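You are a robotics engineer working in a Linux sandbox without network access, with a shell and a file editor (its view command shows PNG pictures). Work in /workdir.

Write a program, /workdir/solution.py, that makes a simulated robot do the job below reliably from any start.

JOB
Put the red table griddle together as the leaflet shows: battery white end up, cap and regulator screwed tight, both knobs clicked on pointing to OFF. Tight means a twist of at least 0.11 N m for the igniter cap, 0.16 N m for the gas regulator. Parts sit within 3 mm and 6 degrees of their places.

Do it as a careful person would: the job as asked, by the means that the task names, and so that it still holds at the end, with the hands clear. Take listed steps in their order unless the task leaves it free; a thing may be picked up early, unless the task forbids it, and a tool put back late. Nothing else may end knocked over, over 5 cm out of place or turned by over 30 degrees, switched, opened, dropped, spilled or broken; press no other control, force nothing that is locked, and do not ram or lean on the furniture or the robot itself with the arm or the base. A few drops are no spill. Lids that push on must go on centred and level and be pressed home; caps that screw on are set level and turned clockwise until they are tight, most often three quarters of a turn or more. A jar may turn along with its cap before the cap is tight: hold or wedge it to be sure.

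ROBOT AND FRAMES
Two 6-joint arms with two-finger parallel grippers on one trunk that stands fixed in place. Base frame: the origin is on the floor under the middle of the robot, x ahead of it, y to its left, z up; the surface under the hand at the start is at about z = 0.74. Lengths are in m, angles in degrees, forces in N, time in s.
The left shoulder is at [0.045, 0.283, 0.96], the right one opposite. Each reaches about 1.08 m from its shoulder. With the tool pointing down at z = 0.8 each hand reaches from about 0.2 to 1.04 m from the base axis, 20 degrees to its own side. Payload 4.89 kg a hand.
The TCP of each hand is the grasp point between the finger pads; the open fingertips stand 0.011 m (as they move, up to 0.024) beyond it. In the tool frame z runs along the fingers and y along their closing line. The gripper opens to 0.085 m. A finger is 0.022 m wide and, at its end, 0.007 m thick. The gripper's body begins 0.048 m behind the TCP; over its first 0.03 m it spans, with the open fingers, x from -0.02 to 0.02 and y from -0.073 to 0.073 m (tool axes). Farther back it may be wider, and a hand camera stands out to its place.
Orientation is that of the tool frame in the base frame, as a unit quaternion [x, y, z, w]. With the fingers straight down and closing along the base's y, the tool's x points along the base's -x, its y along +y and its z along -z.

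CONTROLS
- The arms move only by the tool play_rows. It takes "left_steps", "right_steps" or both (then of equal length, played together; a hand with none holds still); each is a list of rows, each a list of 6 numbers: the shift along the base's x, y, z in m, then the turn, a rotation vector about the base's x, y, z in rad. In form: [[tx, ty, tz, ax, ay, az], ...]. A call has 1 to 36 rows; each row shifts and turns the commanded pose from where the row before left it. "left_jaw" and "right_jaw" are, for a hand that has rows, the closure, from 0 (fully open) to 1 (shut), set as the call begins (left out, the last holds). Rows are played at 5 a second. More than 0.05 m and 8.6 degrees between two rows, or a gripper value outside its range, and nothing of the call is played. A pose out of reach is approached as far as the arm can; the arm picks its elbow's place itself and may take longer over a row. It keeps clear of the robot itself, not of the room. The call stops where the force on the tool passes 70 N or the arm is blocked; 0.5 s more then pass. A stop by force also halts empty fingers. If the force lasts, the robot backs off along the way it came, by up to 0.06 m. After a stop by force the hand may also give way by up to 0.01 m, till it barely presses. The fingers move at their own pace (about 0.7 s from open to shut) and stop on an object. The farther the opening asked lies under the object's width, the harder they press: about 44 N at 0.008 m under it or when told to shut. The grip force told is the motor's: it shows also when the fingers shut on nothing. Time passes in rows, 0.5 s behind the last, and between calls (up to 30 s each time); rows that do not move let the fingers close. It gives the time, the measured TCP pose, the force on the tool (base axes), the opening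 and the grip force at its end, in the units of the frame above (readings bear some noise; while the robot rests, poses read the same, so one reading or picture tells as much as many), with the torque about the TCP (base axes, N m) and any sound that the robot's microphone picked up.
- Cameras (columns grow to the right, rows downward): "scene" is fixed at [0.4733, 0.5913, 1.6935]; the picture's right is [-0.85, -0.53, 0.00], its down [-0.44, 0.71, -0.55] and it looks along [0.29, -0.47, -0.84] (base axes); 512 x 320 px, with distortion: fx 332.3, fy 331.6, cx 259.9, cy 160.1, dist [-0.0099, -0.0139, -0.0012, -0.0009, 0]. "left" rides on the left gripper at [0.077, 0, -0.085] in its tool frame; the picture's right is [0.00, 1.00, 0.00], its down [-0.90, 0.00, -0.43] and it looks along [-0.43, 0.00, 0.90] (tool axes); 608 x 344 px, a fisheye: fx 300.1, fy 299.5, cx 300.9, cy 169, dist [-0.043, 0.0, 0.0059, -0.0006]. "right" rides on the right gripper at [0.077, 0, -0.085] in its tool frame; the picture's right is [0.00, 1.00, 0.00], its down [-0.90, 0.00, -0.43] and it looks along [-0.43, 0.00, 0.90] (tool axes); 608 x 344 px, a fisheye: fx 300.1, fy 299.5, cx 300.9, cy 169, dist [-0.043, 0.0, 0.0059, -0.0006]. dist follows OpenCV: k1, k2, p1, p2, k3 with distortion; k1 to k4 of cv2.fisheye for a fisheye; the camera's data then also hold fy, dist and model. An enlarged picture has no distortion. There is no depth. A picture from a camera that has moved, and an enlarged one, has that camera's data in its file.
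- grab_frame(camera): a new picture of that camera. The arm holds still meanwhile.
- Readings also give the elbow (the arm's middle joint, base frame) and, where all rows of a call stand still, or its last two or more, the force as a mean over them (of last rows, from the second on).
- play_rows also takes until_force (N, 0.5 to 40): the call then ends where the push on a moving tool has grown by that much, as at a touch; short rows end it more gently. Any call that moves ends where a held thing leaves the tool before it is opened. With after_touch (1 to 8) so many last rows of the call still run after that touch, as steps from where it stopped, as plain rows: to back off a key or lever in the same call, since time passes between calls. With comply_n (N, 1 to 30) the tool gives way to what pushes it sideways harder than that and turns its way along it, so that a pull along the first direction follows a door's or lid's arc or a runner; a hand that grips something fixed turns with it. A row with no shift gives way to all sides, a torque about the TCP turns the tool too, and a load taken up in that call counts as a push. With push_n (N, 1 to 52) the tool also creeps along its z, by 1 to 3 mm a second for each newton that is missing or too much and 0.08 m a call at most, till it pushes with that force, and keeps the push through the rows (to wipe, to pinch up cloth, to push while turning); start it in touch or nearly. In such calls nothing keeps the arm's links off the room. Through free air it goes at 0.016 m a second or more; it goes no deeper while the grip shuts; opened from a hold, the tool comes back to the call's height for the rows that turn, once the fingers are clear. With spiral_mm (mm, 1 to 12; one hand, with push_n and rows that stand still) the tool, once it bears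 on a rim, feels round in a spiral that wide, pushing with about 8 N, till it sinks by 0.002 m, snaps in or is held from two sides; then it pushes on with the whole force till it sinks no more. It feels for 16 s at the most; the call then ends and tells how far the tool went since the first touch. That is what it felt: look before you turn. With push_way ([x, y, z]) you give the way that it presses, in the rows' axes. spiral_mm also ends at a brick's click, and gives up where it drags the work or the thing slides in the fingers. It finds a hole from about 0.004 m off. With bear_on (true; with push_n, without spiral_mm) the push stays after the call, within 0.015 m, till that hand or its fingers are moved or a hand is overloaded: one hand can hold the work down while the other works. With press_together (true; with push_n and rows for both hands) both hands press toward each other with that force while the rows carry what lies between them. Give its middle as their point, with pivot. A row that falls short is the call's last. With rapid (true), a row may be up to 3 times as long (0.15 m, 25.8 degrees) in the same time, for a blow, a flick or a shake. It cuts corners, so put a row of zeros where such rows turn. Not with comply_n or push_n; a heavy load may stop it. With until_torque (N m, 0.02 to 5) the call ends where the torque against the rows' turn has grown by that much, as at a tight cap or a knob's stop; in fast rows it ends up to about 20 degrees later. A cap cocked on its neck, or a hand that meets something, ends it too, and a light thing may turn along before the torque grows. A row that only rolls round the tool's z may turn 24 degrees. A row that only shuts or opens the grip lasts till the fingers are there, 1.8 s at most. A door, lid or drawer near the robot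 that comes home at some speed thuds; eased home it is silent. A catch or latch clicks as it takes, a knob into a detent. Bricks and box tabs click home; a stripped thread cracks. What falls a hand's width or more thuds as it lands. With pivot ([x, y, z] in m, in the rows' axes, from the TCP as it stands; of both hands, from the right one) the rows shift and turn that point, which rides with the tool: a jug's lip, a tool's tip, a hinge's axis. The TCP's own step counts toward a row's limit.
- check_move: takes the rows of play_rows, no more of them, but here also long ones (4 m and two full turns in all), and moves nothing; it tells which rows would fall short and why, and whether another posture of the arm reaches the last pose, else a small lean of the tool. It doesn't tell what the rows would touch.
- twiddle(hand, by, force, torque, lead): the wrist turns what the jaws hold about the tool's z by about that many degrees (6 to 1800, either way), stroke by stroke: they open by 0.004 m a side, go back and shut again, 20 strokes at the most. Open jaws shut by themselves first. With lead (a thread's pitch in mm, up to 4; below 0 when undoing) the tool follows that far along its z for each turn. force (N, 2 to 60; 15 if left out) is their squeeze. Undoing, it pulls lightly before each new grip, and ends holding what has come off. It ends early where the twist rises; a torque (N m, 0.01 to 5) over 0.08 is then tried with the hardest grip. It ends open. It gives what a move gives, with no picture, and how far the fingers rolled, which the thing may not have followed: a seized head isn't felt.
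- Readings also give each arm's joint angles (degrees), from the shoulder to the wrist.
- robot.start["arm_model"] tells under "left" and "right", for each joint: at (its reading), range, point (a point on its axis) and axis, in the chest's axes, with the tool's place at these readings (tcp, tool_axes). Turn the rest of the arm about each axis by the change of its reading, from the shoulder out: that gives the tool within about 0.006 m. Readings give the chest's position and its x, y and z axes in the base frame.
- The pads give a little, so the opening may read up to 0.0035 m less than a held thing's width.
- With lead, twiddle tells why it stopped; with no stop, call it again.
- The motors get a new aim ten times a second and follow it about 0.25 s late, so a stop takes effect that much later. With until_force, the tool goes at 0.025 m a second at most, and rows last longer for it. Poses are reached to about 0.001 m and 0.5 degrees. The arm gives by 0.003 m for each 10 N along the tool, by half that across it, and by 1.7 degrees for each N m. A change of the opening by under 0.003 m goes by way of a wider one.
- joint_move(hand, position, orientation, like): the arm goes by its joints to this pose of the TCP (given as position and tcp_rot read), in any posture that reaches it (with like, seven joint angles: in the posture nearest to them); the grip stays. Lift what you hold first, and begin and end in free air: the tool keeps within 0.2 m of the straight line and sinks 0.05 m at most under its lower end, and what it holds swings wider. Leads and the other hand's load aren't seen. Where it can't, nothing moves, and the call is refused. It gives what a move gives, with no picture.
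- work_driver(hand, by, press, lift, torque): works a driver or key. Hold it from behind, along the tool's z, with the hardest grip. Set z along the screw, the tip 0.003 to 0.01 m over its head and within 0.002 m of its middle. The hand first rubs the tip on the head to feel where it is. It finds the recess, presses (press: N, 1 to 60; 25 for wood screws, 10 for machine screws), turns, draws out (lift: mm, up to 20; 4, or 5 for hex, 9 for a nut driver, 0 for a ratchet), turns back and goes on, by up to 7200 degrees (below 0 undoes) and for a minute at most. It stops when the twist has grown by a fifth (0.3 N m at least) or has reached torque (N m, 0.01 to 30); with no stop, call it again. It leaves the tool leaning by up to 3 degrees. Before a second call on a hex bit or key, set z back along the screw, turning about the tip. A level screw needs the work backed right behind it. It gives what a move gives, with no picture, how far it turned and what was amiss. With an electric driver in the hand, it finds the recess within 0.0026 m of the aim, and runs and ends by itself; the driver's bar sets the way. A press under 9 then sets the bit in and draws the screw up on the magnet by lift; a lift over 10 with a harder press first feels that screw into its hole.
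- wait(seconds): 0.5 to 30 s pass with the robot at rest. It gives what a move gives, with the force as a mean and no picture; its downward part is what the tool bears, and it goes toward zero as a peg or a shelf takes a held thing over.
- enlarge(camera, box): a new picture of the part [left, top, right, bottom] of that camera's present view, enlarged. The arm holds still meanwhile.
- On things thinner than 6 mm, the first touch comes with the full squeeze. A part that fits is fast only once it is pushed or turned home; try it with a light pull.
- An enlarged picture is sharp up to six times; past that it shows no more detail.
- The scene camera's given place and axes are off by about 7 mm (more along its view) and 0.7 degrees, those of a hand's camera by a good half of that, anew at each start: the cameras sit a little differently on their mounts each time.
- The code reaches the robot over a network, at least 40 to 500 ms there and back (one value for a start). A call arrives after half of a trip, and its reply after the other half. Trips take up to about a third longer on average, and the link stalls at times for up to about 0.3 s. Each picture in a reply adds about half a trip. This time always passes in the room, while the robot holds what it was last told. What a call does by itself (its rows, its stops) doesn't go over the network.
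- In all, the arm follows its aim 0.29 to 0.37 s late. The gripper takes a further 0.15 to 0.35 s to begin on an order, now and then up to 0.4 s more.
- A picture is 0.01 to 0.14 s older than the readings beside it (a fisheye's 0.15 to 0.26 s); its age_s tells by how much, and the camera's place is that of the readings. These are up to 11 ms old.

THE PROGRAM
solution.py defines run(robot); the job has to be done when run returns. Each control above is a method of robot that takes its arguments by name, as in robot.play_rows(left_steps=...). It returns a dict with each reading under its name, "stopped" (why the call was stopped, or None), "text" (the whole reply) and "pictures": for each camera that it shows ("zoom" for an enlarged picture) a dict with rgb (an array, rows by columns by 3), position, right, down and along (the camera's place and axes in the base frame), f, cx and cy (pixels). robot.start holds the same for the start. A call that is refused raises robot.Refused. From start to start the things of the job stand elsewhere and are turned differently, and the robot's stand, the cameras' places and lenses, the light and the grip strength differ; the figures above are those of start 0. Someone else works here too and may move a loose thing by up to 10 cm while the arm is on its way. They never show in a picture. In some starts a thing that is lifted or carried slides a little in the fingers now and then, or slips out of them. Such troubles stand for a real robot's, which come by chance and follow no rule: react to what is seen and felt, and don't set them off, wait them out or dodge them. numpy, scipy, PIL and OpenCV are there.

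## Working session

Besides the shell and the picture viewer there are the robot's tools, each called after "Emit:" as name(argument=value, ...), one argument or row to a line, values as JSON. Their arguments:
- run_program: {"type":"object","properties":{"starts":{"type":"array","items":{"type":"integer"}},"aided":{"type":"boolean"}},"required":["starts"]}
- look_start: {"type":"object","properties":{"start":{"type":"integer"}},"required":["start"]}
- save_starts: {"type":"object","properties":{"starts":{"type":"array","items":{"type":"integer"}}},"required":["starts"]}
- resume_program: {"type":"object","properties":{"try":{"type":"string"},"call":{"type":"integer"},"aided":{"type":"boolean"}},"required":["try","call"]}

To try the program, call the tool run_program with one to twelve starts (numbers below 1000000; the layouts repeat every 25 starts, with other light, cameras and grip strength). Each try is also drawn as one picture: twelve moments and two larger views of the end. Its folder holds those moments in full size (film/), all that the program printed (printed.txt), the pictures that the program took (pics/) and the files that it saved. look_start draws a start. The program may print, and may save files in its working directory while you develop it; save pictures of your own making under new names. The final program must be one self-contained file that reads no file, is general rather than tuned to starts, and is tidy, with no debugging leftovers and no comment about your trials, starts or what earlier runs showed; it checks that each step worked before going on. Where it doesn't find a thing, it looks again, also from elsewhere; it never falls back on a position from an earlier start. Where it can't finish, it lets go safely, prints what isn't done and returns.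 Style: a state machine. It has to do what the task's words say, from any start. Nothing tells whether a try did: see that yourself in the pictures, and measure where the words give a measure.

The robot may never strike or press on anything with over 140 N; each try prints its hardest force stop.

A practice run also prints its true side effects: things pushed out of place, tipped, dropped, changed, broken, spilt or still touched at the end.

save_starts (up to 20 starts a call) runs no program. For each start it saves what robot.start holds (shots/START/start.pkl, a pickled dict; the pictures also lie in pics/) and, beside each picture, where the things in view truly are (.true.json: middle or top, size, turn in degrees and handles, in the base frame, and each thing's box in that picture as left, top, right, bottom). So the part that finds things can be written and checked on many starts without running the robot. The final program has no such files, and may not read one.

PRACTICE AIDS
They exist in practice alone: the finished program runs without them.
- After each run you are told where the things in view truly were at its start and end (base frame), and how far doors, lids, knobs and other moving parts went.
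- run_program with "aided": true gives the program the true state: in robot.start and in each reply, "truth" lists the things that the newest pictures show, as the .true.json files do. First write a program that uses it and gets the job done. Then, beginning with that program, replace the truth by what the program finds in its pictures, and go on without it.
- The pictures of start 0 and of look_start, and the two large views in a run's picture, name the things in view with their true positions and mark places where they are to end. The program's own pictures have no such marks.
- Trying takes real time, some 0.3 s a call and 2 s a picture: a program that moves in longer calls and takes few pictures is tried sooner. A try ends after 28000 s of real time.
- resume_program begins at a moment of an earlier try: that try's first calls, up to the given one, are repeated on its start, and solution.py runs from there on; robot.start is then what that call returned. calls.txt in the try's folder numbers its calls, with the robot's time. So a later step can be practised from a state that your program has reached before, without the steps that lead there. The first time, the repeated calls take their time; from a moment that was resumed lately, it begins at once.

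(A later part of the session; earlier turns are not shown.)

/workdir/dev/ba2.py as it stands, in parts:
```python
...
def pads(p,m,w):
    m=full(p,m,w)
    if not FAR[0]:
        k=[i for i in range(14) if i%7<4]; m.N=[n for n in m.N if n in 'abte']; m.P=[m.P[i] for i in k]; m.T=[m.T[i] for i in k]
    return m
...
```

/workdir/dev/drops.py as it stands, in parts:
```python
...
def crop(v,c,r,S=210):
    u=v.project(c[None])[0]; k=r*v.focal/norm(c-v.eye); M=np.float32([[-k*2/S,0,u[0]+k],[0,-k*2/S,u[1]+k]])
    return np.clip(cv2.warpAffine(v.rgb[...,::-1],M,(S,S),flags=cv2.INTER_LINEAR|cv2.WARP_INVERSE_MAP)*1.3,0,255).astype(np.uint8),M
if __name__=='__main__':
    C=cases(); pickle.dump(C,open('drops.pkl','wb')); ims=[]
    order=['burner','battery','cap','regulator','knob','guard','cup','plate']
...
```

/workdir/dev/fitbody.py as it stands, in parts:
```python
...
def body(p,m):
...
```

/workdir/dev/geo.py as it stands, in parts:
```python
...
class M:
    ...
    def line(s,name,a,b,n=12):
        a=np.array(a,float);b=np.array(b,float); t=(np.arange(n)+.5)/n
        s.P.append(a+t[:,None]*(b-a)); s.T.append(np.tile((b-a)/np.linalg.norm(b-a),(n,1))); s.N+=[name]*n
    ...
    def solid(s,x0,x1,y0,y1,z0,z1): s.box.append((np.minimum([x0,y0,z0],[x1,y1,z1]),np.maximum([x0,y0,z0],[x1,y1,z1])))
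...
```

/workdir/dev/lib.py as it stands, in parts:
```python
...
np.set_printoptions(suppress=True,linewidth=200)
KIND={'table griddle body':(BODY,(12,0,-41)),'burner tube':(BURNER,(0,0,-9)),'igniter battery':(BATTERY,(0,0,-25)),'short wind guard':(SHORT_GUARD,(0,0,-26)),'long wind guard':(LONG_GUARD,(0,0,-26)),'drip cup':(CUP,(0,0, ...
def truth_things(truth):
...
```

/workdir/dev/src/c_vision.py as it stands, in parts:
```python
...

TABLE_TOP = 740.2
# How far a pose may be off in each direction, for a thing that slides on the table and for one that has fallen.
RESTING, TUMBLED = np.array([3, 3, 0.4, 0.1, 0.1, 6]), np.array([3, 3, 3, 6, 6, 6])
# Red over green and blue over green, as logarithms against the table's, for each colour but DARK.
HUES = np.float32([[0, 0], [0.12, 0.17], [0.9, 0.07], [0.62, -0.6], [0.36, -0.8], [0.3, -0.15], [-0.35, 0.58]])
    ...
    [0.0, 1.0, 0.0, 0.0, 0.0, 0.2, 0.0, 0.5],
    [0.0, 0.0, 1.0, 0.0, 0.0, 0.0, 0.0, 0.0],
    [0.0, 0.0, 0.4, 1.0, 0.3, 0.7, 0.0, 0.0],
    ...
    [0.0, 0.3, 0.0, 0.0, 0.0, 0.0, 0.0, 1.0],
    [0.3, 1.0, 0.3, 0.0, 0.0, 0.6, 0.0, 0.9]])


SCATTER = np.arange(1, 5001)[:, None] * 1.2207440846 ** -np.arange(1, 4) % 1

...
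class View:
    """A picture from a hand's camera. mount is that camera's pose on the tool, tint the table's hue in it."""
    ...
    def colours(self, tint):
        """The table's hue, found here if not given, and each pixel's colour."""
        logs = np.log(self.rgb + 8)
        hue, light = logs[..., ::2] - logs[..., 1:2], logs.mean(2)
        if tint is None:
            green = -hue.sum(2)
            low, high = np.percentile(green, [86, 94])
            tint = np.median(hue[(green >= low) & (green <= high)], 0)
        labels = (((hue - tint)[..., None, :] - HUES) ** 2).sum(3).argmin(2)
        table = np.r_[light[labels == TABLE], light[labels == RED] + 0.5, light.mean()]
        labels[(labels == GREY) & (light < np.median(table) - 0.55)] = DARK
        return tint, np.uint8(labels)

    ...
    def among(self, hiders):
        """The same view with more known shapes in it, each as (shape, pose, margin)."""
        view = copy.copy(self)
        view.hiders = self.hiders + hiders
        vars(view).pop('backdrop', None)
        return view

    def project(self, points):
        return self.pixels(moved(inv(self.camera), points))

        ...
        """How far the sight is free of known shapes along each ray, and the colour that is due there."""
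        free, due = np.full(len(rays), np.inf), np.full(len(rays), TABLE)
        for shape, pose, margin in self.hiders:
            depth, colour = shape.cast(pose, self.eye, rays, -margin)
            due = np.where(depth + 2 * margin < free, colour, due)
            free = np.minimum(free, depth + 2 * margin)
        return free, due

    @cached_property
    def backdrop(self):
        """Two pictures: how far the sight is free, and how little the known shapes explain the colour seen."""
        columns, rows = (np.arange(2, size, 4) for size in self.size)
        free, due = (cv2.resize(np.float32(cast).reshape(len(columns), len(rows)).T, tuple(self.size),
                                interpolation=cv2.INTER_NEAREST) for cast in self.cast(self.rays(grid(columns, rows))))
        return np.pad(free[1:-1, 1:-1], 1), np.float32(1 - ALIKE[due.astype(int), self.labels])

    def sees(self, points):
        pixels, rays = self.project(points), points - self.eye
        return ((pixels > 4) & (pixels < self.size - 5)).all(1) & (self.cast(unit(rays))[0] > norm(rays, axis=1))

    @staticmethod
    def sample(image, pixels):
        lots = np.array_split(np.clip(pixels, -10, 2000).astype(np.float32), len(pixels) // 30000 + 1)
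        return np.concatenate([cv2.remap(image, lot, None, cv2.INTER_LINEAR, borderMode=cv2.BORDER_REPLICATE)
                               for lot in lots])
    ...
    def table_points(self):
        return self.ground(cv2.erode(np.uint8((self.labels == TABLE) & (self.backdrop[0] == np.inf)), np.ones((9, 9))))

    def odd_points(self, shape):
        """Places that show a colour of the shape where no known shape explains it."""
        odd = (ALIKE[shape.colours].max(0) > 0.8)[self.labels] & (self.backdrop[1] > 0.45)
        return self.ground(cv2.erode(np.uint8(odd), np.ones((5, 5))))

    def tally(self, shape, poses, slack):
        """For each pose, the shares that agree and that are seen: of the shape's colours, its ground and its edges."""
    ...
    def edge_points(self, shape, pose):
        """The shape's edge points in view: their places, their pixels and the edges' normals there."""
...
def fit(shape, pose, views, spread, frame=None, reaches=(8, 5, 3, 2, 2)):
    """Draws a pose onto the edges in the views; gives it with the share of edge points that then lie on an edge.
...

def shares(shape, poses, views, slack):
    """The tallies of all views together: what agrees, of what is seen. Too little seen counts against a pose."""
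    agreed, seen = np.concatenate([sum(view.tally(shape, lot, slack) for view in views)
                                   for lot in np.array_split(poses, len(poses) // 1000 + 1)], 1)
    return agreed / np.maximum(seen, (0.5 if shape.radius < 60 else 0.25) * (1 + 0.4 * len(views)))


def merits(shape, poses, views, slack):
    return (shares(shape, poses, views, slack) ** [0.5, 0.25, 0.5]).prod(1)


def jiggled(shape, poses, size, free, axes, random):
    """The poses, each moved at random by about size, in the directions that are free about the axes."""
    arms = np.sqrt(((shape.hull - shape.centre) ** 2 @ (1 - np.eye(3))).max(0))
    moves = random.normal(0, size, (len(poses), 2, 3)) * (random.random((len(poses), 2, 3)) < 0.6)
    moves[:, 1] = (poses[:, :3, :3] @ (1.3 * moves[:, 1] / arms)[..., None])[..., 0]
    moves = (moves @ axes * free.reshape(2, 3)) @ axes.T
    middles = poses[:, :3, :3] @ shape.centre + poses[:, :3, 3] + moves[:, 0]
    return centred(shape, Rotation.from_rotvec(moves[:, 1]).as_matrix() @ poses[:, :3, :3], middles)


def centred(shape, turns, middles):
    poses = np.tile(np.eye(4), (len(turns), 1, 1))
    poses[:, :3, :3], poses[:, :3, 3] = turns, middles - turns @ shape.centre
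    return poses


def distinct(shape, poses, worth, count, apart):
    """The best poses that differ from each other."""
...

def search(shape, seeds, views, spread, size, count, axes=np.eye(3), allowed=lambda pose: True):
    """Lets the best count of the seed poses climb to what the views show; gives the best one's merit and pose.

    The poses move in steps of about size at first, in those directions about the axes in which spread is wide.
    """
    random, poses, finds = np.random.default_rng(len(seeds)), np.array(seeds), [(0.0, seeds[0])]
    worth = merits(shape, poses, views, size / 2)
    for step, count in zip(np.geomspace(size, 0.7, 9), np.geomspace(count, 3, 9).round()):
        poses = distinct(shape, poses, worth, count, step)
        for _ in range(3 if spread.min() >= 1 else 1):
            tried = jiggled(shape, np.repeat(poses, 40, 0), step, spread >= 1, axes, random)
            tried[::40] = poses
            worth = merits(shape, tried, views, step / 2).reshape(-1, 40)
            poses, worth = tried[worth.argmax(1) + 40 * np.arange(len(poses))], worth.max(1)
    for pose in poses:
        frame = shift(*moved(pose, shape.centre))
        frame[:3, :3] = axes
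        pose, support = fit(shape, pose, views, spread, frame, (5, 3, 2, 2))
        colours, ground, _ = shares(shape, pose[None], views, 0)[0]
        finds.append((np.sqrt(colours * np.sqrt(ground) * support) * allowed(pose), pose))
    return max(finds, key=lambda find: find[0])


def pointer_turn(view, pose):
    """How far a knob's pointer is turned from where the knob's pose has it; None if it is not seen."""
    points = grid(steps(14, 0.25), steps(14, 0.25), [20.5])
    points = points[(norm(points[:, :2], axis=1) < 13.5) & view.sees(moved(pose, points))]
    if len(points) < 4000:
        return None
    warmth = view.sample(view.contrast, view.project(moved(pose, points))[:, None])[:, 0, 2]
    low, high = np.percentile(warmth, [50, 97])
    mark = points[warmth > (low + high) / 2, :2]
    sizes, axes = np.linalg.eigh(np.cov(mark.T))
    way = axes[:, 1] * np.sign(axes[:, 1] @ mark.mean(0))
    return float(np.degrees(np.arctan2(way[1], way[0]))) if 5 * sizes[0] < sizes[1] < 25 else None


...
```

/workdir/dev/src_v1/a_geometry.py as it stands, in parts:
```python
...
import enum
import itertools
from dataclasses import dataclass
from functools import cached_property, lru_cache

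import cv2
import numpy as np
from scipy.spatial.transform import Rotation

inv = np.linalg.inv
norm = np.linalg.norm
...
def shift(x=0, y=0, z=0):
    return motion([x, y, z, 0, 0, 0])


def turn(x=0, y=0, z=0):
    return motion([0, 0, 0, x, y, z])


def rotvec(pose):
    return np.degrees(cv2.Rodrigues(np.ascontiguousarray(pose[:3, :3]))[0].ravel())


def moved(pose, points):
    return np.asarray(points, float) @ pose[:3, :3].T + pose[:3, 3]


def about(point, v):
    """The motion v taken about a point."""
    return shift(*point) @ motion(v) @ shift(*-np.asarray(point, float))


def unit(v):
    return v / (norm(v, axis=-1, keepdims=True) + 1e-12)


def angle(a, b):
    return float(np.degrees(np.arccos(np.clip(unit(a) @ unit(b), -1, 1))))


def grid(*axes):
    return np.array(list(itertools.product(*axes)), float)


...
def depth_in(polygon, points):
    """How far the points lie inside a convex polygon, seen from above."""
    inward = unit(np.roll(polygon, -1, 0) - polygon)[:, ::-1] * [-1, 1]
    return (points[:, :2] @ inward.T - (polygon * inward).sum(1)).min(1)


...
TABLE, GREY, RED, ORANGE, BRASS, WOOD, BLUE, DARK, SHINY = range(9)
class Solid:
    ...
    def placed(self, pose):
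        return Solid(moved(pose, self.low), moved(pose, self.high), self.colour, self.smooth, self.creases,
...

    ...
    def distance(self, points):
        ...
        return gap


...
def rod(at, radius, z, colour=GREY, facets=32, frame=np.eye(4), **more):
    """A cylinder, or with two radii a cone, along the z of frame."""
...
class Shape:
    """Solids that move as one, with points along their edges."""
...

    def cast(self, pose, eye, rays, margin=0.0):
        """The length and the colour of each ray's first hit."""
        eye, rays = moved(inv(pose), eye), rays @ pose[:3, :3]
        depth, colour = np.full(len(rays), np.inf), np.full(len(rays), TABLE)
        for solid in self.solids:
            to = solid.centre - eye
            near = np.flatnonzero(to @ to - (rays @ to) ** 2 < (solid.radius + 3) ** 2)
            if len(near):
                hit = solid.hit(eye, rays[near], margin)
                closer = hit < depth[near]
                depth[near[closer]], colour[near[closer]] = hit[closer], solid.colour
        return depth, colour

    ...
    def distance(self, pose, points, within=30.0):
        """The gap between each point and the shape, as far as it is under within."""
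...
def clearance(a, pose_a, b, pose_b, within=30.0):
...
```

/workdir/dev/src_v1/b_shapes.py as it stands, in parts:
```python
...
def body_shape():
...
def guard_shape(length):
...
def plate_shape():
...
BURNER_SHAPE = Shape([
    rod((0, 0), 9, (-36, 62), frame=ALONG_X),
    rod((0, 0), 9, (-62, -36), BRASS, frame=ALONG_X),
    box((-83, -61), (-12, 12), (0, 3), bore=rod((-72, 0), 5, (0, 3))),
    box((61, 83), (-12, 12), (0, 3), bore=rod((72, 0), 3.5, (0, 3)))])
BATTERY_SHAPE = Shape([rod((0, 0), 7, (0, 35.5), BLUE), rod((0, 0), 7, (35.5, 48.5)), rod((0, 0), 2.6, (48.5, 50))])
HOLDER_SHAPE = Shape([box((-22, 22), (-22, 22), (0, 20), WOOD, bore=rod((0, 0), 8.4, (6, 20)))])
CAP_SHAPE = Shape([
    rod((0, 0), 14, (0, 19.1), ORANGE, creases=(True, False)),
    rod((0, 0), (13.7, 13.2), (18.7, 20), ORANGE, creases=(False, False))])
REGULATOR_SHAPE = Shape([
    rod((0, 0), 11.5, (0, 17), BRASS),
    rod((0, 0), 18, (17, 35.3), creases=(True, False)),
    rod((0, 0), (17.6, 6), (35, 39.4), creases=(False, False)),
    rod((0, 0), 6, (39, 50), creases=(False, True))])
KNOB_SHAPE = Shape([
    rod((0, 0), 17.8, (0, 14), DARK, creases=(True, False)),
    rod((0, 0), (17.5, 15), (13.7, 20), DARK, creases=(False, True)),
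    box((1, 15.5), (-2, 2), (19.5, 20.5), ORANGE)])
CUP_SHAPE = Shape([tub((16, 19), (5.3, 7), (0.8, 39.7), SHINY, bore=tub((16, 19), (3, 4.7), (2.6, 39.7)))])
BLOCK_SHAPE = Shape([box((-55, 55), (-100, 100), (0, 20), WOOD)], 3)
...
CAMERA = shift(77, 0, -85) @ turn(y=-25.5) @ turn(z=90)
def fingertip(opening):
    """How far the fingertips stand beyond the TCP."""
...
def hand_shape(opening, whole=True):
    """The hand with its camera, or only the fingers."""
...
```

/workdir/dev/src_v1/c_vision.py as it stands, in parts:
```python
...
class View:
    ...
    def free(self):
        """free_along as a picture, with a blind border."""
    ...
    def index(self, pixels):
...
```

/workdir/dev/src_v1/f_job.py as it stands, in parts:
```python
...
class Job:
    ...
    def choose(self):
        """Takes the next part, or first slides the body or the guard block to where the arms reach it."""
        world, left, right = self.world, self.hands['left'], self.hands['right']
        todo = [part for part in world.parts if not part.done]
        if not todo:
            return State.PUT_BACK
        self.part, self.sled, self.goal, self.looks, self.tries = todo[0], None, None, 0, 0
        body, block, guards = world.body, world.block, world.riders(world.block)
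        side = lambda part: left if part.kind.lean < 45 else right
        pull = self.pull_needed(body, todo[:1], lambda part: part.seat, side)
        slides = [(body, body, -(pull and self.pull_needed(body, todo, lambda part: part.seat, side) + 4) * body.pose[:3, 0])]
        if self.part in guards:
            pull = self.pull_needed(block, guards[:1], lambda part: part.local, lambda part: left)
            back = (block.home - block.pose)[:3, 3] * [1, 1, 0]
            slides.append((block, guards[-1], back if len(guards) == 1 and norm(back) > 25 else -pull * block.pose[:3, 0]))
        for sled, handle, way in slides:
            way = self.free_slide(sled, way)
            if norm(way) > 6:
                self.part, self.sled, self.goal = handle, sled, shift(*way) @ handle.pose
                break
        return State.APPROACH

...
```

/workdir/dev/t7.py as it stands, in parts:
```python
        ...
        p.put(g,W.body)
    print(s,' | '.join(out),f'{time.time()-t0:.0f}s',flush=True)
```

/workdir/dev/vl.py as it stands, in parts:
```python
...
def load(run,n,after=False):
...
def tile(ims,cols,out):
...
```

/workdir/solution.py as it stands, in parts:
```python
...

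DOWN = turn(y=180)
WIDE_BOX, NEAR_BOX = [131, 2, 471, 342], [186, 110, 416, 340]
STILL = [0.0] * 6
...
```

View /workdir/pics/v.png

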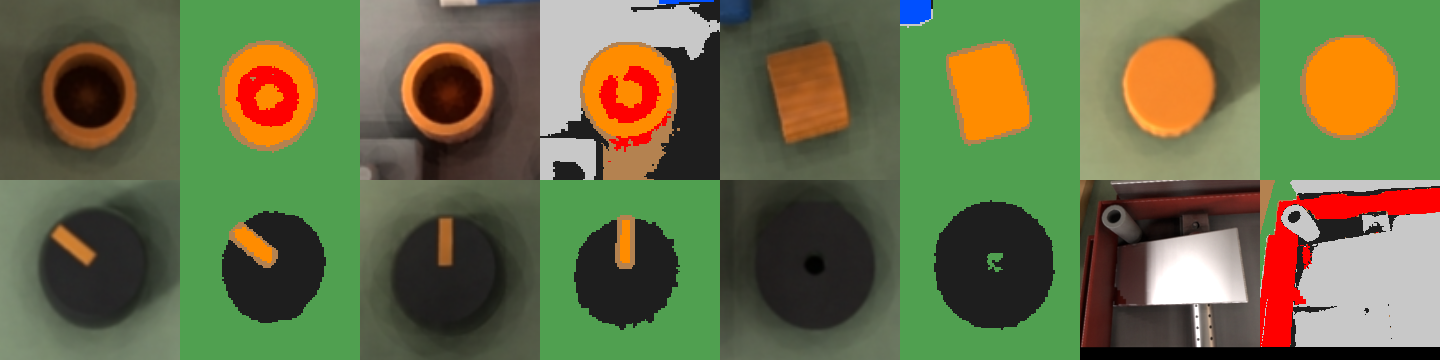

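```bash
cd /workdir/dev; grep -h "left the tool" ../runs/01[5-7]*/log.txt | head -2 | cut -c1-330; python - <<'E'
import re
def sub(f,a,b,n=1):
    s=open(f).read(); assert s.count(a)>=1,(f,a); open(f,'w').write(s.replace(a,b) if n==0 else s.replace(a,b,n))
A,B,C,D='src/a_geometry.py','src/b_shapes.py','src/c_vision.py','src/d_hand.py'
sub(A,"import numpy as np\n","import numpy as np\nfrom scipy.spatial import ConvexHull\n")
sub(A,"import itertools\n","import itertools\nimport re\n")
sub(A,'''    def cast(self, pose, eye, rays, margin=0.0):
        """The length''','''    @cached_property
    def corners(self):
        return self.hull[ConvexHull(self.hull).vertices]

    def lowest(self, poses):
        return (poses[..., 2, :3] @ self.corners.T).min(-1) + poses[..., 2, 3]

    def cast(self, pose, eye, rays, margin=0.0):
        """The length''')
sub(B,'''    rod((0, 0), 14, (0, 19.1), ORANGE, creases=(True, False)),
''','''    rod((0, 0), 14, (-19.1, 0), ORANGE, frame=DOWN, creases=(False, True), bore=rod((0, 0), 10.6, (-17, 0), frame=DOWN)),
    rod((0, 0), 10.5, (15, 17), DARK, creases=(False, False)),
''')
sub(A,'''def rotvec(pose):''','''HOME, DOWN = np.eye(4), turn(y=180)


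def rotvec(pose):''')
sub(A,"HOME, DOWN = np.eye(4), turn(y=180)","DOWN = turn(y=180)")
sub(D,"DOWN = turn(y=180)\n","")
sub(C,'''        labels[(labels == GREY) & (light < np.median(table) - 0.55)] = DARK
''','''        labels[np.median(table) - light > np.array([9, 0.55, 1, 1, 9, 9, 9])[labels]] = DARK
''')
sub(C,"    [0.0, 0.0, 1.0, 0.0, 0.0, 0.0, 0.0, 0.0],","    [0.0, 0.0, 1.0, 0.0, 0.0, 0.0, 0.0, 0.5],")
sub(C,'''# How far a pose may be off in each direction, for a thing that slides on the table and for one that has fallen.
RESTING, TUMBLED = np.array([3, 3, 0.4, 0.1, 0.1, 6]), np.array([3, 3, 3, 6, 6, 6])
''','''# How far a pose may be off along and about x, y and z. A search leaves alone what is under 1.
RESTING = np.array([3, 3, 0.4, 0.1, 0.1, 6])
RIDING = np.array([2, 2, 0.9, 2, 2, 0.9])
PINCHED = np.array([2, 0.2, 2, 0.9, 4, 0.9])
TUMBLED = np.array([3, 3, 3, 6, 6, 6])
''')
sub(C,"[0.3, 1.0, 0.3, 0.0, 0.0, 0.6, 0.0, 0.9]])\n\n\nSCATTER","[0.3, 1.0, 0.3, 0.0, 0.0, 0.6, 0.0, 0.9]])\n# Points spread evenly through the unit cube.\nSCATTER")
s=open(C).read()
a=s.index('def jiggled'); b=s.index('def centred')
s=s[:a]+'''def jiggled(shape, poses, size, spread, axes):
    """The poses, each moved at random by about size, in the directions about the axes that spread leaves free."""
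    random, arms = np.random.default_rng(len(poses)), np.sqrt(((shape.hull - shape.centre) ** 2 @ (1 - np.eye(3))).max(0))
    moves = random.normal(0, size, (len(poses), 2, 3)) * (random.random((len(poses), 2, 3)) < 0.6)
    moves[:, 1] = (poses[:, :3, :3] @ (1.3 * moves[:, 1] / arms)[..., None])[..., 0]
    moves = (moves @ axes * (spread >= 1).reshape(2, 3)) @ axes.T
    middles = poses[:, :3, :3] @ shape.centre + poses[:, :3, 3] + moves[:, 0]
    poses = centred(shape, Rotation.from_rotvec(moves[:, 1]).as_matrix() @ poses[:, :3, :3], middles)
    poses[:, 2, 3] += np.maximum(TABLE_TOP - 1.5 - shape.lowest(poses), 0)
    return poses


'''+s[b:]
s=s.replace('''    random, arms = np.random.default_rng(len(poses)), np.sqrt(((shape.hull - shape.centre) ** 2 @ (1 - np.eye(3))).max(0))
    moves = random.normal(0, size, (len(poses), 2, 3)) * (random.random((len(poses), 2, 3)) < 0.6)
''','''    arms = np.sqrt(((shape.corners - shape.centre) ** 2 @ (1 - np.eye(3))).max(0))
    moves = RANDOM.normal(0, size, (len(poses), 2, 3)) * (RANDOM.random((len(poses), 2, 3)) < 0.6)
''').replace("TABLE_TOP = 740.2\n","TABLE_TOP = 740.2\nRANDOM = np.random.default_rng(0)\n")
a=s.index('def search'); b=s.index('def pointer_turn')
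s=s[:a]+'''def judge(shape, pose, views, spread, axes=np.eye(3)):
    """Fits a pose and gives its merit, from 0 to 1, with it."""
    frame = shift(*moved(pose, shape.centre))
    frame[:3, :3] = axes
    pose, support = fit(shape, pose, views, spread, frame, (5, 3, 2, 2))
    colours, ground, _ = shares(shape, pose[None], views, 0)[0]
    return np.sqrt(colours * np.sqrt(ground) * support), pose


def search(shape, seeds, views, spread, size, count, axes=np.eye(3)):
    """Lets the best count of the seed poses climb to what the views show, in steps of about size at first."""
    poses, worth = seeds, merits(shape, seeds, views, size / 2)
    for step, count in zip(np.geomspace(size, 0.7, 9), np.geomspace(count, 3, 9).round()):
        poses = distinct(shape, poses, worth, count, step)
        for _ in range(3 if spread is TUMBLED else 1):
            tried = jiggled(shape, np.repeat(poses, 40, 0), step, spread, axes)
            tried[::40] = poses
            worth = merits(shape, tried, views, step / 2).reshape(-1, 40)
            poses, worth = tried[worth.argmax(1) + 40 * np.arange(len(poses))], worth.max(1)
    return [judge(shape, pose, views, spread, axes) for pose in poses]


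def search_near(shape, pose, views, spread, axes=np.eye(3)):
    """The best find close to a pose. It leaves that pose only for a clear gain."""
    size = max(3, shape.radius / 25)
    seeds = jiggled(shape, np.repeat(pose[None], 600, 0), 2 * size, spread, axes)
    merit, pose = judge(shape, pose, views, spread, axes)
    return best_of(search(shape, seeds, views, spread, size, 8, axes) + [(merit + 0.02, pose)])


def best_of(finds):
    return max(finds, key=lambda find: find[0], default=(0.0, None))


'''+s[b:]
open(C,'w').write(s)
E
cat > src/d_hand.py <<'E'


# ---------------------------------------------------------------- the arms

WIDE_BOX, NEAR_BOX = [131, 2, 471, 342], [186, 110, 416, 340]
STILL = [0.0] * 6
UP = np.array([0.0, 0, 1])


class Trouble(Exception):
    """A step did not work."""


def heading(tool):
    """The turn of the closing line about the upright."""
    return np.degrees(np.arctan2(-tool[..., 0, 1], tool[..., 1, 1]))


def raised(pose, height):
    return shift(z=height) @ pose


def withdrawn(tool, height):
    """The tool raised along the faces of its pads."""
    way = UP - tool[2, 1] * tool[:3, 1]
    return shift(*way * height / way[2]) @ tool


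def between(start, end, share):
    """A pose on the way; the heading never passes the wrist's end stop."""
    first, last = (turn(z=-heading(pose)) @ pose for pose in (start, end))
    pose = (turn(z=heading(start) + share * (heading(end) - heading(start)))
            @ turn(*share * rotvec(last @ inv(first))) @ first)
    pose[:3, 3] = start[:3, 3] + share * (end[:3, 3] - start[:3, 3])
    return pose


def rows_between(start, end, step):
    swing = sum(norm(rotvec(between(start, end, share + 0.25) @ inv(between(start, end, share))))
                for share in (0, 0.25, 0.5, 0.75))
    count = int(max(norm(end[:3, 3] - start[:3, 3]) / step, swing / min(7, 0.3 * step))) + 1
    poses = [between(start, end, share) for share in np.linspace(0, 1, count + 1)]
    return [np.r_[(b - a)[:3, 3] / 1000, np.radians(rotvec(b @ inv(a)))].tolist() for a, b in zip(poses, poses[1:])]


class Hand:
    """One arm with its gripper and camera. Its pose is the reading, corrected by the last picture's place."""

    def __init__(self, robot, side):
        self.robot, self.side = robot, side
        self.sign = 1 if side == 'left' else -1
        axes = np.array(robot.start['chest axes']).T
        self.shoulder = 1000 * (axes @ robot.start['arm_model'][side]['point'][0] + robot.start['chest position'])
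        self.mount, self.tint, self.bias = CAMERA, None, np.eye(4)
        self.read(robot.start)
        self.home = shift(620, 400 * self.sign, TABLE_TOP + 300) @ DOWN

    def read(self, reply):
        self.reading = np.eye(4)
        self.reading[:3, :3] = Rotation.from_quat(reply[self.side + '_tcp_rot']).as_matrix()
        self.reading[:3, 3] = 1000 * np.array(reply[self.side + '_position'])
        self.opening = 1000 * reply[self.side + '_gripper_width']
        self.stopped, self.text = reply['stopped'] or '', reply['text']

    @property
    def pose(self):
        return self.bias @ self.reading

    def reaches(self, tools):
        """Whether the arm gets to these poses without stretching out or meeting the wrist's end stop."""
        wrist = tools[..., :3, 3] - 242 * tools[..., :3, 2] - self.shoulder
        out = np.maximum(norm(wrist[..., :2], axis=-1), 134)
        pan = np.arctan2(wrist[..., 1], wrist[..., 0]) + self.sign * np.arcsin(133.7 / out)
        ahead = np.stack([np.cos(pan), np.sin(pan), 0 * pan], -1)
        wrist = wrist - 100 * unit(np.cross(tools[..., :3, 2], np.cross(UP, ahead)))
        roll = np.maximum(np.abs(heading(tools) - np.degrees(pan)), np.abs(heading(tools)))
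        return (out > 330) & (np.hypot((wrist * ahead).sum(-1), wrist[..., 2]) < 808) & (roll < 160)

    def gaze(self, point, yaw):
        """The pose from which the camera looks at a point, leaning outward no more than the reach needs; or None."""
        tool = shift(*point) @ turn(z=yaw) @ DOWN @ shift(-45, 0, -160)
        outward = np.cross(unit((point - self.shoulder) * [1, 1, 0]), UP)
        leaning = (about(point, np.r_[0, 0, 0, lean * outward]) @ tool for lean in range(0, 31, 5))
        return next((pose for pose in leaning if self.reaches(pose)), None)

    def play(self, rows, opening=None, **options):
        if opening is not None:
            options[self.side + '_jaw'] = float(np.clip(1 - opening / 85, 0, 1))
        for part in np.array_split(rows, (len(rows) + 35) // 36):
            self.read(self.robot.play_rows(**{self.side + '_steps': part.tolist()}, **options))
            if self.stopped:
                break

    def move(self, *poses, step=45.0, **options):
        """Goes through the poses, halting at each; tells whether it got to the end."""
        rows = []
        for start, end in zip((self.pose,) + poses, poses):
            rows += [STILL] * bool(rows) + rows_between(start, end, step)
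        self.play(rows, **options)
        return not self.stopped

    def go(self, *poses, **options):
        if not self.move(*poses, **options) and norm((self.pose - poses[-1])[:3, 3]) > 3:
            raise Trouble(f'the {self.side} hand was stopped: {self.stopped}')

    def settle(self, pose, within):
        """Makes up for the arm's scatter."""
        for _ in range(4):
            if norm((self.pose - pose)[:2, 3]) < within and abs(self.pose[2, 3] - pose[2, 3]) < 1.5:
                break
            self.go(pose)

    def set_jaws(self, opening):
        self.play([STILL], opening)

    def holds(self, width):
        return abs(self.opening - width) < min(3.5, 0.65 * width) and 'left the tool' not in self.stopped

    def screw(self, by, **options):
        """Turns what lies between the fingers; gives how far they rolled."""
        self.read(self.robot.twiddle(hand=self.side, by=by, **options))
        return abs(float(re.search(r'fingers rolled: (\S+)', self.text)[1]))

    def picture(self, box):
        return self.robot.enlarge(camera=self.side, box=box)['pictures']['zoom']

    def look(self):
        view = View(self.picture(WIDE_BOX), self.mount, self.tint)
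        self.tint, self.bias = view.tint, view.tool @ inv(self.reading)
        return view.among([(hand_shape(self.opening, False), view.tool, 0.7)])
E
cat > src/e_things.py <<'E'


# ---------------------------------------------------------------- the parts and their places

ROUND = [turn(z=yaw) for yaw in range(-180, 180, 15)]
HALF_TURNS = [turn(), turn(z=180)]
TILTS = (0, -8, 8, -15, 15, -23, 23, -32, 32, -45, 45)
ALL_TILTS = sorted({quarter + tilt for quarter in (-180, -90, 0, 90) for tilt in TILTS})


@dataclass(frozen=True, eq=False)
class Hold:
    """One way to pinch a part."""
    tool: np.ndarray    # the tool's pose in the part's frame
    frame: np.ndarray   # a turn in the part's frame that brings y onto the closing line
    width: float
    cost: float
    flat: bool          # the part is so thin that the fingertips must touch what it lies on


def pinches(points, width, depths, frames=(turn(),), tilts=TILTS, cost=0.0):
    """Holds from above in each frame, tilted about the closing line. The fingertips go a depth past a point."""
    holds = []
    for (rank, depth), tilt in itertools.product(enumerate(depths), tilts):
        slant = np.radians(abs((tilt + 45) % 90 - 45))
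        tool = DOWN @ turn(y=tilt) @ shift(z=(depth - 11 * np.sin(slant)) / np.cos(slant) - fingertip(width))
        holds += [Hold(shift(*point) @ frame @ tool, frame, width, cost + rank + place / 3, depth == 0)
                  for (place, point), frame in itertools.product(enumerate(points), frames)]
    return holds


@dataclass(frozen=True, eq=False)
class Kind:
    name: str
    shape: Shape
    holds: list = ()
    same: list = (turn(),)      # the motions that leave the thing as it is
    round: bool = False         # its outline is the same all round its z
    lean: float = 45.0          # how far the hand may lean at the seat
    entry: float = 0.0          # how far over its seat the part may first touch
    rest: float = 0.0           # how far over its seat it comes to bear
    slop: float = 2.0           # how much higher than that it may be let go
    click: float = 0.0          # the push that clicks it on, in N
    lead: float = 0.0           # the pitch of its thread
    twist: float = 0.0          # the twist that it is tightened with, in N m

    def lying(self, hold):
        """The turns in which the thing lies steadily on its side while the closing line of the hold is level."""
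        poses = [turn(y=tilt) @ inv(hold.frame) for tilt in (-90, 0, 90, 180)]
        sizes = [np.ptp(moved(pose, self.shape.corners), axis=0) for pose in poses]
        return [pose for pose, size in zip(poses, sizes) if abs(pose[2, 2]) < 0.01 and size[2] < 2.2 * size.min()]


def guard_kind(name, length):
    places = (0, -25, 25, -45, 45)
    holds = (pinches([(0, y, 46) for y in places], 3, [6.5], [turn(z=90)])
             + pinches([(0, y, 26) for y in places], 52, [5], [turn(y=90) @ turn(z=90)], cost=2)
             + pinches([(0, y, 26) for y in places], 52, [0], [turn(y=90) @ turn(z=90)], [0], cost=3))
    same = [half @ flip for half in HALF_TURNS for flip in (turn(), shift(z=52) @ DOWN)]
    return Kind(name, guard_shape(length), holds, same, lean=15, entry=22, slop=8)


BODY = Kind('body', body_shape(), pinches([(-88.5, 0, 62)], 3, [8], [turn(z=90), turn(z=-90)], [0]))
BLOCK = Kind('guard block', BLOCK_SHAPE, same=HALF_TURNS)
HOLDER = Kind('battery holder', HOLDER_SHAPE)
BURNER = Kind('burner tube', BURNER_SHAPE,
              pinches([(0, 0, 9), (-25, 0, 9), (25, 0, 9)], 18, [6.8, 4.5],
                      [turn(x=roll) @ half for roll in [-5, 5, *range(-180, 180, 10)] for half in HALF_TURNS]),
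              entry=9.5)
BATTERY = Kind('battery', BATTERY_SHAPE,
               pinches([(0, 0, 41), (0, 0, 25)], 14, [9, 5.5], tilts=ALL_TILTS)
               + pinches([(0, 0, 25), (-7, 0, 25), (7, 0, 25)], 50, [5.5], [turn(x=90), turn(x=-90)], cost=4),
               ROUND, round=True, entry=42, rest=13)
CAP = Kind('igniter cap', CAP_SHAPE, pinches([(0, 0, 10)], 28, [6, 3], tilts=ALL_TILTS),
           ROUND, round=True, entry=18, rest=4.5, lead=2, twist=0.22)
REGULATOR = Kind('gas regulator', REGULATOR_SHAPE, pinches([(0, 0, 28)], 36, [8, 4], tilts=ALL_TILTS),
                 ROUND, round=True, entry=12, rest=7, lead=1.5, twist=0.3)
KNOB = Kind('knob', KNOB_SHAPE, pinches([(0, 0, 10)], 36, [6.5], ROUND, ALL_TILTS),
            round=True, lean=15, entry=12, click=25)
LONG_GUARD, SHORT_GUARD = guard_kind('long guard', 180), guard_kind('short guard', 120)
CUP = Kind('drip cup', CUP_SHAPE,
           pinches([(0, -24.6, 34), (6, -24.6, 34)], 3, [8], HALF_TURNS)
           + pinches([(0, 0, 30), (0, 0, 20)], 51, [8], tilts=ALL_TILTS, cost=1)
           + pinches([(0, 0, 30), (0, 0, 20)], 45, [8], [turn(z=90)], ALL_TILTS, cost=1),
           HALF_TURNS, entry=13, slop=4)
PLATE = Kind('cooking plate', plate_shape(),
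             pinches([(88.5, y, 29) for y in (0, -20, 20)], 3, [8], [turn(z=90), turn(z=-90)]),
             lean=15, entry=12, slop=5)


class Thing:
    """A thing that lies by itself, or one that rides on a base: a holder, the body or a hand."""

    def __init__(self, kind, seat=None, base=None, local=None):
        self.kind, self.shape, self.seat = kind, kind.shape, seat
        self.base, self.local = base, local
        self.home, self.done, self.attempts = None, False, 0

    @property
    def pose(self):
        if self.base is None:
            return self.local
        return None if self.base.pose is None else self.base.pose @ self.local

    @property
    def centre(self):
        return moved(self.pose, self.shape.centre)

    def put(self, pose, base=None):
        self.base, self.local = base, pose if base is None else inv(base.pose) @ pose

    def points(self):
        return moved(self.pose, self.shape.hull)


def leaflet(holder, block):
    """The parts in the leaflet's order, each with its seat on the body."""
    return [
        Thing(BURNER, shift(0, 60, 33.7)),
        Thing(BURNER, shift(0, -60, 33.7)),
        Thing(BATTERY, shift(-133, 110, 16), holder, shift(z=6)),
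        Thing(CAP, shift(-133, 110, 48)),
        Thing(REGULATOR, shift(-133, -110, 50)),
        Thing(KNOB, shift(-133, 43, 48)),
        Thing(KNOB, shift(-133, -43, 48)),
        Thing(LONG_GUARD, shift(95.7, 35, 34), block, shift(40, 0, 6)),
        Thing(SHORT_GUARD, shift(0, -145.7, 34) @ turn(z=90), block, shift(0, 0, 6)),
        Thing(SHORT_GUARD, shift(0, 145.7, 34) @ turn(z=90), block, shift(-40, 0, 6)),
        Thing(CUP, shift(117.5, -102.1, 25)),
        Thing(PLATE, shift(z=70))]


# ---------------------------------------------------------------- where things are

SURE, LIKELY = 0.8, 0.62


def squared(kind, pose):
    """The same place of a round thing, spun so that its y is level."""
    return pose @ turn(z=np.degrees(np.arctan2(pose[2, 1], pose[2, 0]))) if kind.round else pose


def levelled(shape, pose):
    """The pose turned about the shape's middle till its most upright axis is upright."""
    axis = pose[:3, np.abs(pose[2, :3]).argmax()]
    axis = axis * np.sign(axis[2])
    return about(moved(pose, shape.centre), np.r_[0, 0, 0, unit(np.cross(axis, UP)) * angle(axis, UP)]) @ pose


def misfit(kind, pose, seat):
    """How far a part is from its seat, in mm and in degrees."""
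    apart = norm(moved(pose, kind.shape.centre) - moved(seat, kind.shape.centre))
    if kind.same is ROUND:
        return apart, angle(pose[:3, 2], seat[:3, 2])
    return apart, min(norm(rotvec(inv(seat @ same) @ pose)) for same in kind.same)


class World:
    """Where the things are, as far as the pictures have shown. The views of a list are all of one hand."""

    def __init__(self):
        self.body, self.block, self.holder = Thing(BODY), Thing(BLOCK), Thing(HOLDER)
        self.parts = leaflet(self.holder, self.block)
        self.things = [self.body, self.block, self.holder] + self.parts
        self.table = np.zeros((0, 2), np.float32)

    def riders(self, base):
        return [thing for thing in self.parts if thing.base is base]

    def known(self, *but):
        return [thing for thing in self.things if thing.pose is not None and thing not in but]

    def loose(self):
        """What lies by itself, the things that are easiest to tell first."""
        order = [BODY, PLATE, BLOCK, HOLDER, CAP, BATTERY, BURNER, KNOB, REGULATOR, CUP, LONG_GUARD, SHORT_GUARD]
        return sorted((thing for thing in self.things if thing.base is None), key=lambda thing: order.index(thing.kind))

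    def seat(self, part):
        return self.body.pose @ part.seat

    def gap(self, shape, pose, *but, within=8.0):
        """The least gap from a shape to the table and the things."""
        return min([within, shape.lowest(pose) - TABLE_TOP]
                   + [clearance(shape, pose, thing.shape, thing.pose, within) for thing in self.known(*but)])

    def room(self, thing, pose):
        """How far a thing that rests at a pose stays from the others and from the table's edge."""
        return min(self.gap(thing.shape, raised(pose, 0), thing, *self.riders(thing), within=20, table=False),
                   depth_in(self.table, moved(pose, thing.shape.corners)).min())

    def top_along(self, start, end, radius, *but):
        """The height of the highest thing within radius of a level path."""
        points = np.vstack([np.zeros((0, 3))] + [thing.points() for thing in self.known(*but)])
        way, to = (end - start)[:2], points[:, :2] - start[:2]
        off = norm(to - np.clip(to @ way / (way @ way + 1e-9), 0, 1)[:, None] * way, axis=1)
        return points[off < radius, 2].max(initial=TABLE_TOP)

    def free_spots(self, part):
        """A few places on the table with room all round, those that are roomy and near both arms first."""
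        spots = grid(np.arange(640, 900, 15), np.arange(-400, 600, 15), [TABLE_TOP + 15])
        room = np.min([depth_in(self.table, spots)]
                      + [thing.shape.distance(thing.pose, spots, 120) for thing in self.known(part)], 0)
        chosen = []
        for spot in spots[room > 45][np.argsort((norm(spots[:, :2] - [660, 0], axis=1) - 2.5 * room)[room > 45])]:
            if all(norm(spot - other) > 60 for other in chosen):
                chosen.append(spot)
        return [spot[:2] for spot in chosen[:6]]

    def add_table(self, view):
        self.table = cv2.convexHull(np.vstack([self.table, np.float32(view.table_points()[:, :2])]))[:, 0]

    def sight(self, views, *but):
        return [view.among([(thing.shape, thing.pose, 1.0) for thing in self.known(*but)]) for view in views]

    def outlook(self, thing, views):
        """What to look for, a holder together with what it holds, and the views with all else as a backdrop."""
        riders = [] if thing is self.body else self.riders(thing)
        solids = [solid.placed(rider.local) for rider in riders for solid in rider.shape.solids]
        return Shape(thing.shape.solids + solids, 3) if riders else thing.shape, self.sight(views, thing, *riders)

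    def shows(self, views, thing):
        """Whether the views would show enough of a thing that is where it is thought to be."""
        shape, views = self.outlook(thing, views)
        seen = [view.tally(shape, thing.pose[None], 0)[1, 0, 0] for view in views]
        return sum(seen) > due_share(shape, views)

    def confirm(self, thing, views, spread=RESTING, axes=np.eye(3)):
        """Looks for a thing right where it is thought to be."""
        shape, views = self.outlook(thing, views)
        return search_near(shape, thing.pose, views, spread, axes)

    def seeds(self, shape, views, tumbled):
        """Poses strewn over the places that show the shape's colours and that no known thing explains."""
        count, points = 12000, np.vstack([view.odd_points(shape) for view in views])
        points = points[(depth_in(self.table, points) > 0) & (tumbled | (points[:, 2] < TABLE_TOP + 1))]
        if not len(points):
            return None
        _, cell, crowd = np.unique(np.round(points[:, :2] / (shape.radius + 10)) @ [1, 1000],
                                   return_inverse=True, return_counts=True)
        weight = np.minimum(1, 30 / crowd[cell])
        points = points[RANDOM.choice(len(points), count, p=weight / weight.sum())]
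        turns = Rotation.from_rotvec(RANDOM.uniform(-np.pi, np.pi, (count, 1)) * UP)
        if tumbled:
            turns = (turns * Rotation.from_rotvec(RANDOM.normal(0, 0.25, (count, 3)) * RANDOM.integers(0, 2, (count, 1)))
                     * Rotation.from_rotvec(RANDOM.integers(0, 4, (count, 1)) * np.pi / 2
                                            * np.eye(3)[RANDOM.integers(0, 2, count)]))
        under = turns.apply(RANDOM.choice(shape.hull, count) - shape.centre) * np.sqrt(RANDOM.random((count, 1)))
        poses = centred(shape, turns.as_matrix(), points - under)
        poses[:, 2, 3] += points[:, 2] - shape.lowest(poses)
        return poses

    def hunt(self, thing, views, tumbled):
        """Looks for a thing all over the views: upright on the table or, if tumbled, lying anyhow."""
        shape, views = self.outlook(thing, views)
        seeds = self.seeds(shape, views, tumbled)
        if seeds is None:
            return 0.0, None
        finds = search(shape, seeds, views, TUMBLED if tumbled else RESTING, max(5, shape.radius / 6), 40)
        merit, pose = best_of((merit * self.possible(thing, pose), pose) for merit, pose in finds)
        return best_of([(merit, pose)] + self.rests(thing, pose, views)) if tumbled and merit else (merit, pose)

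    def possible(self, thing, pose):
        """Whether a thing can be at a pose: over the table, borne by something and not inside anything."""
        return (abs(self.gap(thing.shape, pose, thing)) < 5
                and depth_in(self.table, moved(pose, [thing.shape.centre]))[0] > 0)

    def rests(self, thing, pose, views):
        """Finds near a pose in which the thing lies level, one way up or the other; they count a little more."""
        shape, finds = thing.shape, []
        level = levelled(shape, squared(thing.kind, pose))
        for flip in (0, 180):
            pose = raised(level @ about(shape.centre, [0, 0, 0, flip, 0, 0]), 8)
            for _ in range(3):
                pose = raised(pose, -self.gap(shape, pose, thing, within=20))
            centre = moved(pose, shape.centre)
            seeds = np.array([about(centre, [0, 0, 0, 0, 0, yaw]) @ pose for yaw in range(0, 360, 10)])
            seeds = jiggled(shape, np.repeat(seeds, 30, 0), 4, RESTING, np.eye(3))
            finds += [((merit + 0.03) * self.possible(thing, pose), pose)
                      for merit, pose in search(shape, seeds, views, RESTING, 4, 8)]
        return finds

    def place(self, thing, pose):
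        """Takes a find. Where something else has moved a thing, its home goes with it."""
        if thing.kind is BLOCK and thing.home is not None and pose[:3, 0] @ thing.home[:3, 0] < 0:
            pose = pose if self.riders(thing) else pose @ turn(z=180)
        if thing.home is None:
            thing.home = pose
        elif thing.pose is not None and norm((pose - thing.pose)[:3, 3]) > 15:
            thing.home = pose @ inv(thing.pose) @ thing.home
        thing.put(squared(thing.kind, pose) if thing.kind.same is ROUND else pose)

    def review(self, groups, least):
        """Forgets the loose things that are not where they were, and seeks all unknown ones; gives those left over."""
        for thing in self.loose():
            views = [views for views in groups if thing.pose is not None and self.shows(views, thing)]
            if views:
                merit, pose = best_of(self.confirm(thing, group) for group in views)
                self.place(thing, pose) if merit > LIKELY else thing.put(None)
        for thing in self.loose():
            if thing.pose is None:
                merit, pose = best_of(self.hunt(thing, views, False) for views in groups)
                if thing.seat is not None and (thing.attempts or merit < least):
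                    merit, pose = best_of([(merit + 0.03, pose)] + [self.hunt(thing, views, True) for views in groups])
                if merit > least:
                    self.place(thing, pose)
        return [thing for thing in self.loose() if thing.pose is None]
E
python - <<'E'
def sub(f,a,b):
    s=open(f).read(); assert s.count(a)==1,(f,a,s.count(a)); open(f,'w').write(s.replace(a,b))
C,E='src/c_vision.py','src/e_things.py'
sub(C,'''def shares(shape, poses, views, slack):
    """The tallies of all views together: what agrees, of what is seen. Too little seen counts against a pose."""
''','''def due_share(shape, views):
    """How much of a shape the views together have to show."""
    return (0.5 if shape.radius < 60 else 0.25) * (1 + 0.4 * len(views))


def shares(shape, poses, views, slack):
    """The tallies of all views together: what agrees, of what is seen. Too little seen counts against a pose."""
''')
sub(C,"np.maximum(seen, (0.5 if shape.radius < 60 else 0.25) * (1 + 0.4 * len(views)))","np.maximum(seen, due_share(shape, views))")
sub(E,'''    def gap(self, shape, pose, *but, within=8.0):
        """The least gap from a shape to the table and the things."""
        return min([within, shape.lowest(pose) - TABLE_TOP]
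                   + [clearance(shape, pose, thing.shape, thing.pose, within) for thing in self.known(*but)])

    def room(self, thing, pose):
        """How far a thing that rests at a pose stays from the others and from the table's edge."""
        return min(self.gap(thing.shape, raised(pose, 0), thing, *self.riders(thing), within=20, table=False),
                   depth_in(self.table, moved(pose, thing.shape.corners)).min())
''','''    def gaps(self, shape, pose, but, within):
        return [within] + [clearance(shape, pose, thing.shape, thing.pose, within) for thing in self.known(*but)]

    def gap(self, shape, pose, *but, within=8.0):
        """The least gap from a shape to the table top and the things."""
        return min(shape.lowest(pose) - TABLE_TOP, *self.gaps(shape, pose, but, within))

    def room(self, thing, pose):
        """How far a thing that rests at a pose stays from the table's edge and the other things."""
        return min(depth_in(self.table, moved(pose, thing.shape.corners)).min(),
                   *self.gaps(thing.shape, pose, [thing, *self.riders(thing)], 20))
''')
sub(E,"abs(self.gap(thing.shape, pose, thing)) < 5","abs(self.gap(thing.shape, pose, thing, *self.riders(thing))) < 5")
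E
mv src/f_job.py f_job_old.py
cat > t8.py <<'E'
from drops import *
C=pickle.load(open('drops.pkl','rb'))
ims=[]
for run in sys.argv[2:]:
  found={}
  for i,c in enumerate(C):
    if not c['run'].endswith(run): continue
    L=[load(c['run'],n) for n in c['looks'][-3:]]; l,_,W,h,p=load(c['run'],c['looks'][-1],True)
    for k,T in found.items(): W.things[k].put(T)
    views=[x[1] for x in L]; t0=time.time()
    m0,T0=W.hunt(p,views,False); m,T=best_of([(m0+.03,T0),W.hunt(p,views,True)])
    if T is None: print(i,c['name'],'none'); continue
    ctr=moved(T,p.shape.centre); e=None if c['truth'] is None else (ctr-c['truth'][:3]).round()
    if m>LIKELY: found[W.things.index(p)]=T
    print(i,c['name'],f'{m0:.2f} {m:.2f}',e,'up',T[2,:3].round(2),f'{time.time()-t0:.0f}s',flush=True)
    c['found']=(m,T); pickle.dump((c,dict(found)),open(f'/tmp/found{i}.pkl','wb'))
    v=views[1]; im,M=crop(v,ctr if c['truth'] is None else c['truth'][:3],max(55,p.shape.radius*1.25),168)
    for u in v.edge_points(p.shape,T)[1][::3]: cv2.circle(im,tuple(((u-M[:,2])/M[0,0]*16).astype(int)),8,(255,0,255),-1,cv2.LINE_AA,4)
    cv2.putText(im,f"{i} {m:.2f}",(3,12),0,.45,(0,255,255)); ims.append(im)
tile(ims,9,f'/workdir/pics/{sys.argv[1]}.png')
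E
export OMP_NUM_THREADS=1; (timeout 560 python t8.py va 25 27 29 31 > t8a.txt 2>&1 & timeout 560 python t8.py vb 33 34 35 36 > t8b.txt 2>&1; wait); cat t8a.txt t8b.txt
```

```text
   #51 t=122 r play n=15  p=[782.7 -33.  861.6] F=[0.8, 0.0, -0.5] w=0.0 g=19.7 ['heard: thud', 'stopped in row 14 (right hand): the held thing left the tool; the commanded pose is now the measured one']
!!! TROUBLE the right hand was stopped: stopped in row 14 (right hand): the held thing left the tool; the commanded pose is now the measured one
0 battery 0.25 0.85 [-1.  1. -6.] up [-0.01 -0.    1.  ] 29s
1 igniter cap 0.58 0.81 [-1.  1. -4.] up [ 0.01 -0.01 -1.  ] 35s
2 knob 0.00 0.03 [  2.   3. -46.] up [ 0. -0.  1.] 32s
3 short guard 0.00 0.94 [ 68. -72.  18.] up [-0.  0.  1.] 25s
4 short guard 0.57 0.60 [305.  92. -12.] up [ 0. -0.  1.] 15s
5 drip cup 0.82 0.88 [ 0.  1. -3.] up [-0.01  0.03  1.  ] 24s
6 cooking plate 0.57 0.71 [ 0. -1. -1.] up [-0.05 -0.27  0.96] 76s
7 burner tube 0.65 0.79 [ 1. -0.  1.] up [-0.05 -0.94 -0.32] 41s
8 battery 0.33 0.72 [2. 1. 0.] up [0. 0. 1.] 23s
9 igniter cap 0.32 0.86 [1. 1. 3.] up [-0.  0.  1.] 24s
10 long guard 0.58 0.93 [0. 0. 2.] up [-0.88  0.    0.48] 15s
11 short guard 0.73 0.76 [ 177. -145.  -20.] up [-0.  0.  1.] 13s
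12 drip cup 0.84 0.87 [ 1.  0. -0.] up [ 0. -0.  1.] 17s
13 burner tube 0.53 0.74 [ 1. -2. -1.] up [ 0.07  0.99 -0.15] 23s
14 battery 0.40 0.98 [ 1. -1.  0.] up [1. 0. 0.] 26s
15 knob 0.45 1.00 [ 1. -1.  0.] up [ 0. -0. -1.] 33s
16 long guard 0.88 0.93 [-1.  0. -0.] up [ 0.9  -0.01  0.44] 27s
17 short guard 0.84 1.00 [-1.  1.  0.] up [-1.  0.  0.] 25s
32 burner tube 0.61 0.81 [ 1. -1.  0.] up [0. 0. 1.] 41s
33 burner tube 0.60 0.67 [213.  99.   9.] up [ 0.26 -0.68  0.69] 19s
34 battery 0.46 0.99 [ 1. -1.  0.] up [ 1. -0. -0.] 28s
35 gas regulator 0.47 0.90 [ 0. -0.  1.] up [0.33 0.94 0.06] 29s
36 knob 0.74 0.77 [ 1. -1.  0.] up [ 0. -0.  1.] 29s
37 long guard 0.00 0.83 [197. -97. -30.] up [-0.97 -0.03 -0.23] 21s
38 drip cup 0.49 0.88 [ 1. -2.  1.] up [0. 1. 0.] 26s
39 cooking plate 0.36 0.65 [-14.   4.  -1.] up [-0.01  0.33  0.94] 81s
40 burner tube 0.85 0.88 [1. 1. 0.] up [-0. -0.  1.] 29s
41 battery 0.41 0.93 [ 1.  1. -1.] up [ 0.85  0.53 -0.03] 17s
42 igniter cap 0.94 0.98 [1. 0. 0.] up [-0. -0.  1.] 19s
43 knob 0.78 0.81 [ 2. -0.  0.] up [-0. -0.  1.] 19s
44 knob 0.51 0.79 [  -5. -102.    7.] up [-0.26 -0.97 -0.01] 10s
45 long guard 0.70 0.90 [-1. -1.  2.] up [ 0.84 -0.    0.54] 14s
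46 short guard 0.62 1.00 [-1. -0.  0.] up [ 1.  0. -0.] 17s
47 short guard 0.89 0.97 [-1. -1.  1.] up [ 1.  0. -0.] 16s
48 drip cup 0.70 0.83 [ 1. -1.  0.] up [-0.18 -0.11  0.98] 33s
49 burner tube 0.89 0.92 [ 1. -0.  0.] up [0. 0. 1.] 42s
```

```bash
cd /workdir/dev; cat > t10.py <<'E'
from drops import *
ims=[]
for i in map(int,sys.argv[1:]):
    c,found=pickle.load(open(f'/tmp/found{i}.pkl','rb')); m,T=c['found']
    for n in c['looks'][-3:]:
        l,v,W,h,p=load(c['run'],n); s=300/v.size[0]
        im=cv2.resize(np.clip(v.rgb[...,::-1]*1.3,0,255).astype(np.uint8),None,fx=s,fy=s,interpolation=cv2.INTER_AREA)
        for u in v.edge_points(p.shape,T)[1][::3]: cv2.circle(im,tuple((u*s*16).astype(int)),10,(255,0,255),-1,cv2.LINE_AA,4)
        cv2.circle(im,tuple((v.project(c['truth'][None,:3])[0]*s).astype(int)),4,(0,255,255),1)
        im=im[::-1,::-1].copy(); cv2.putText(im,f"{i} {m:.2f}",(3,12),0,.45,(0,255,255)); ims.append(im)
tile(ims,6,'/workdir/pics/v.png')
E
python t10.py 3 4 11 33 37 39
```

```text
(no output)
```

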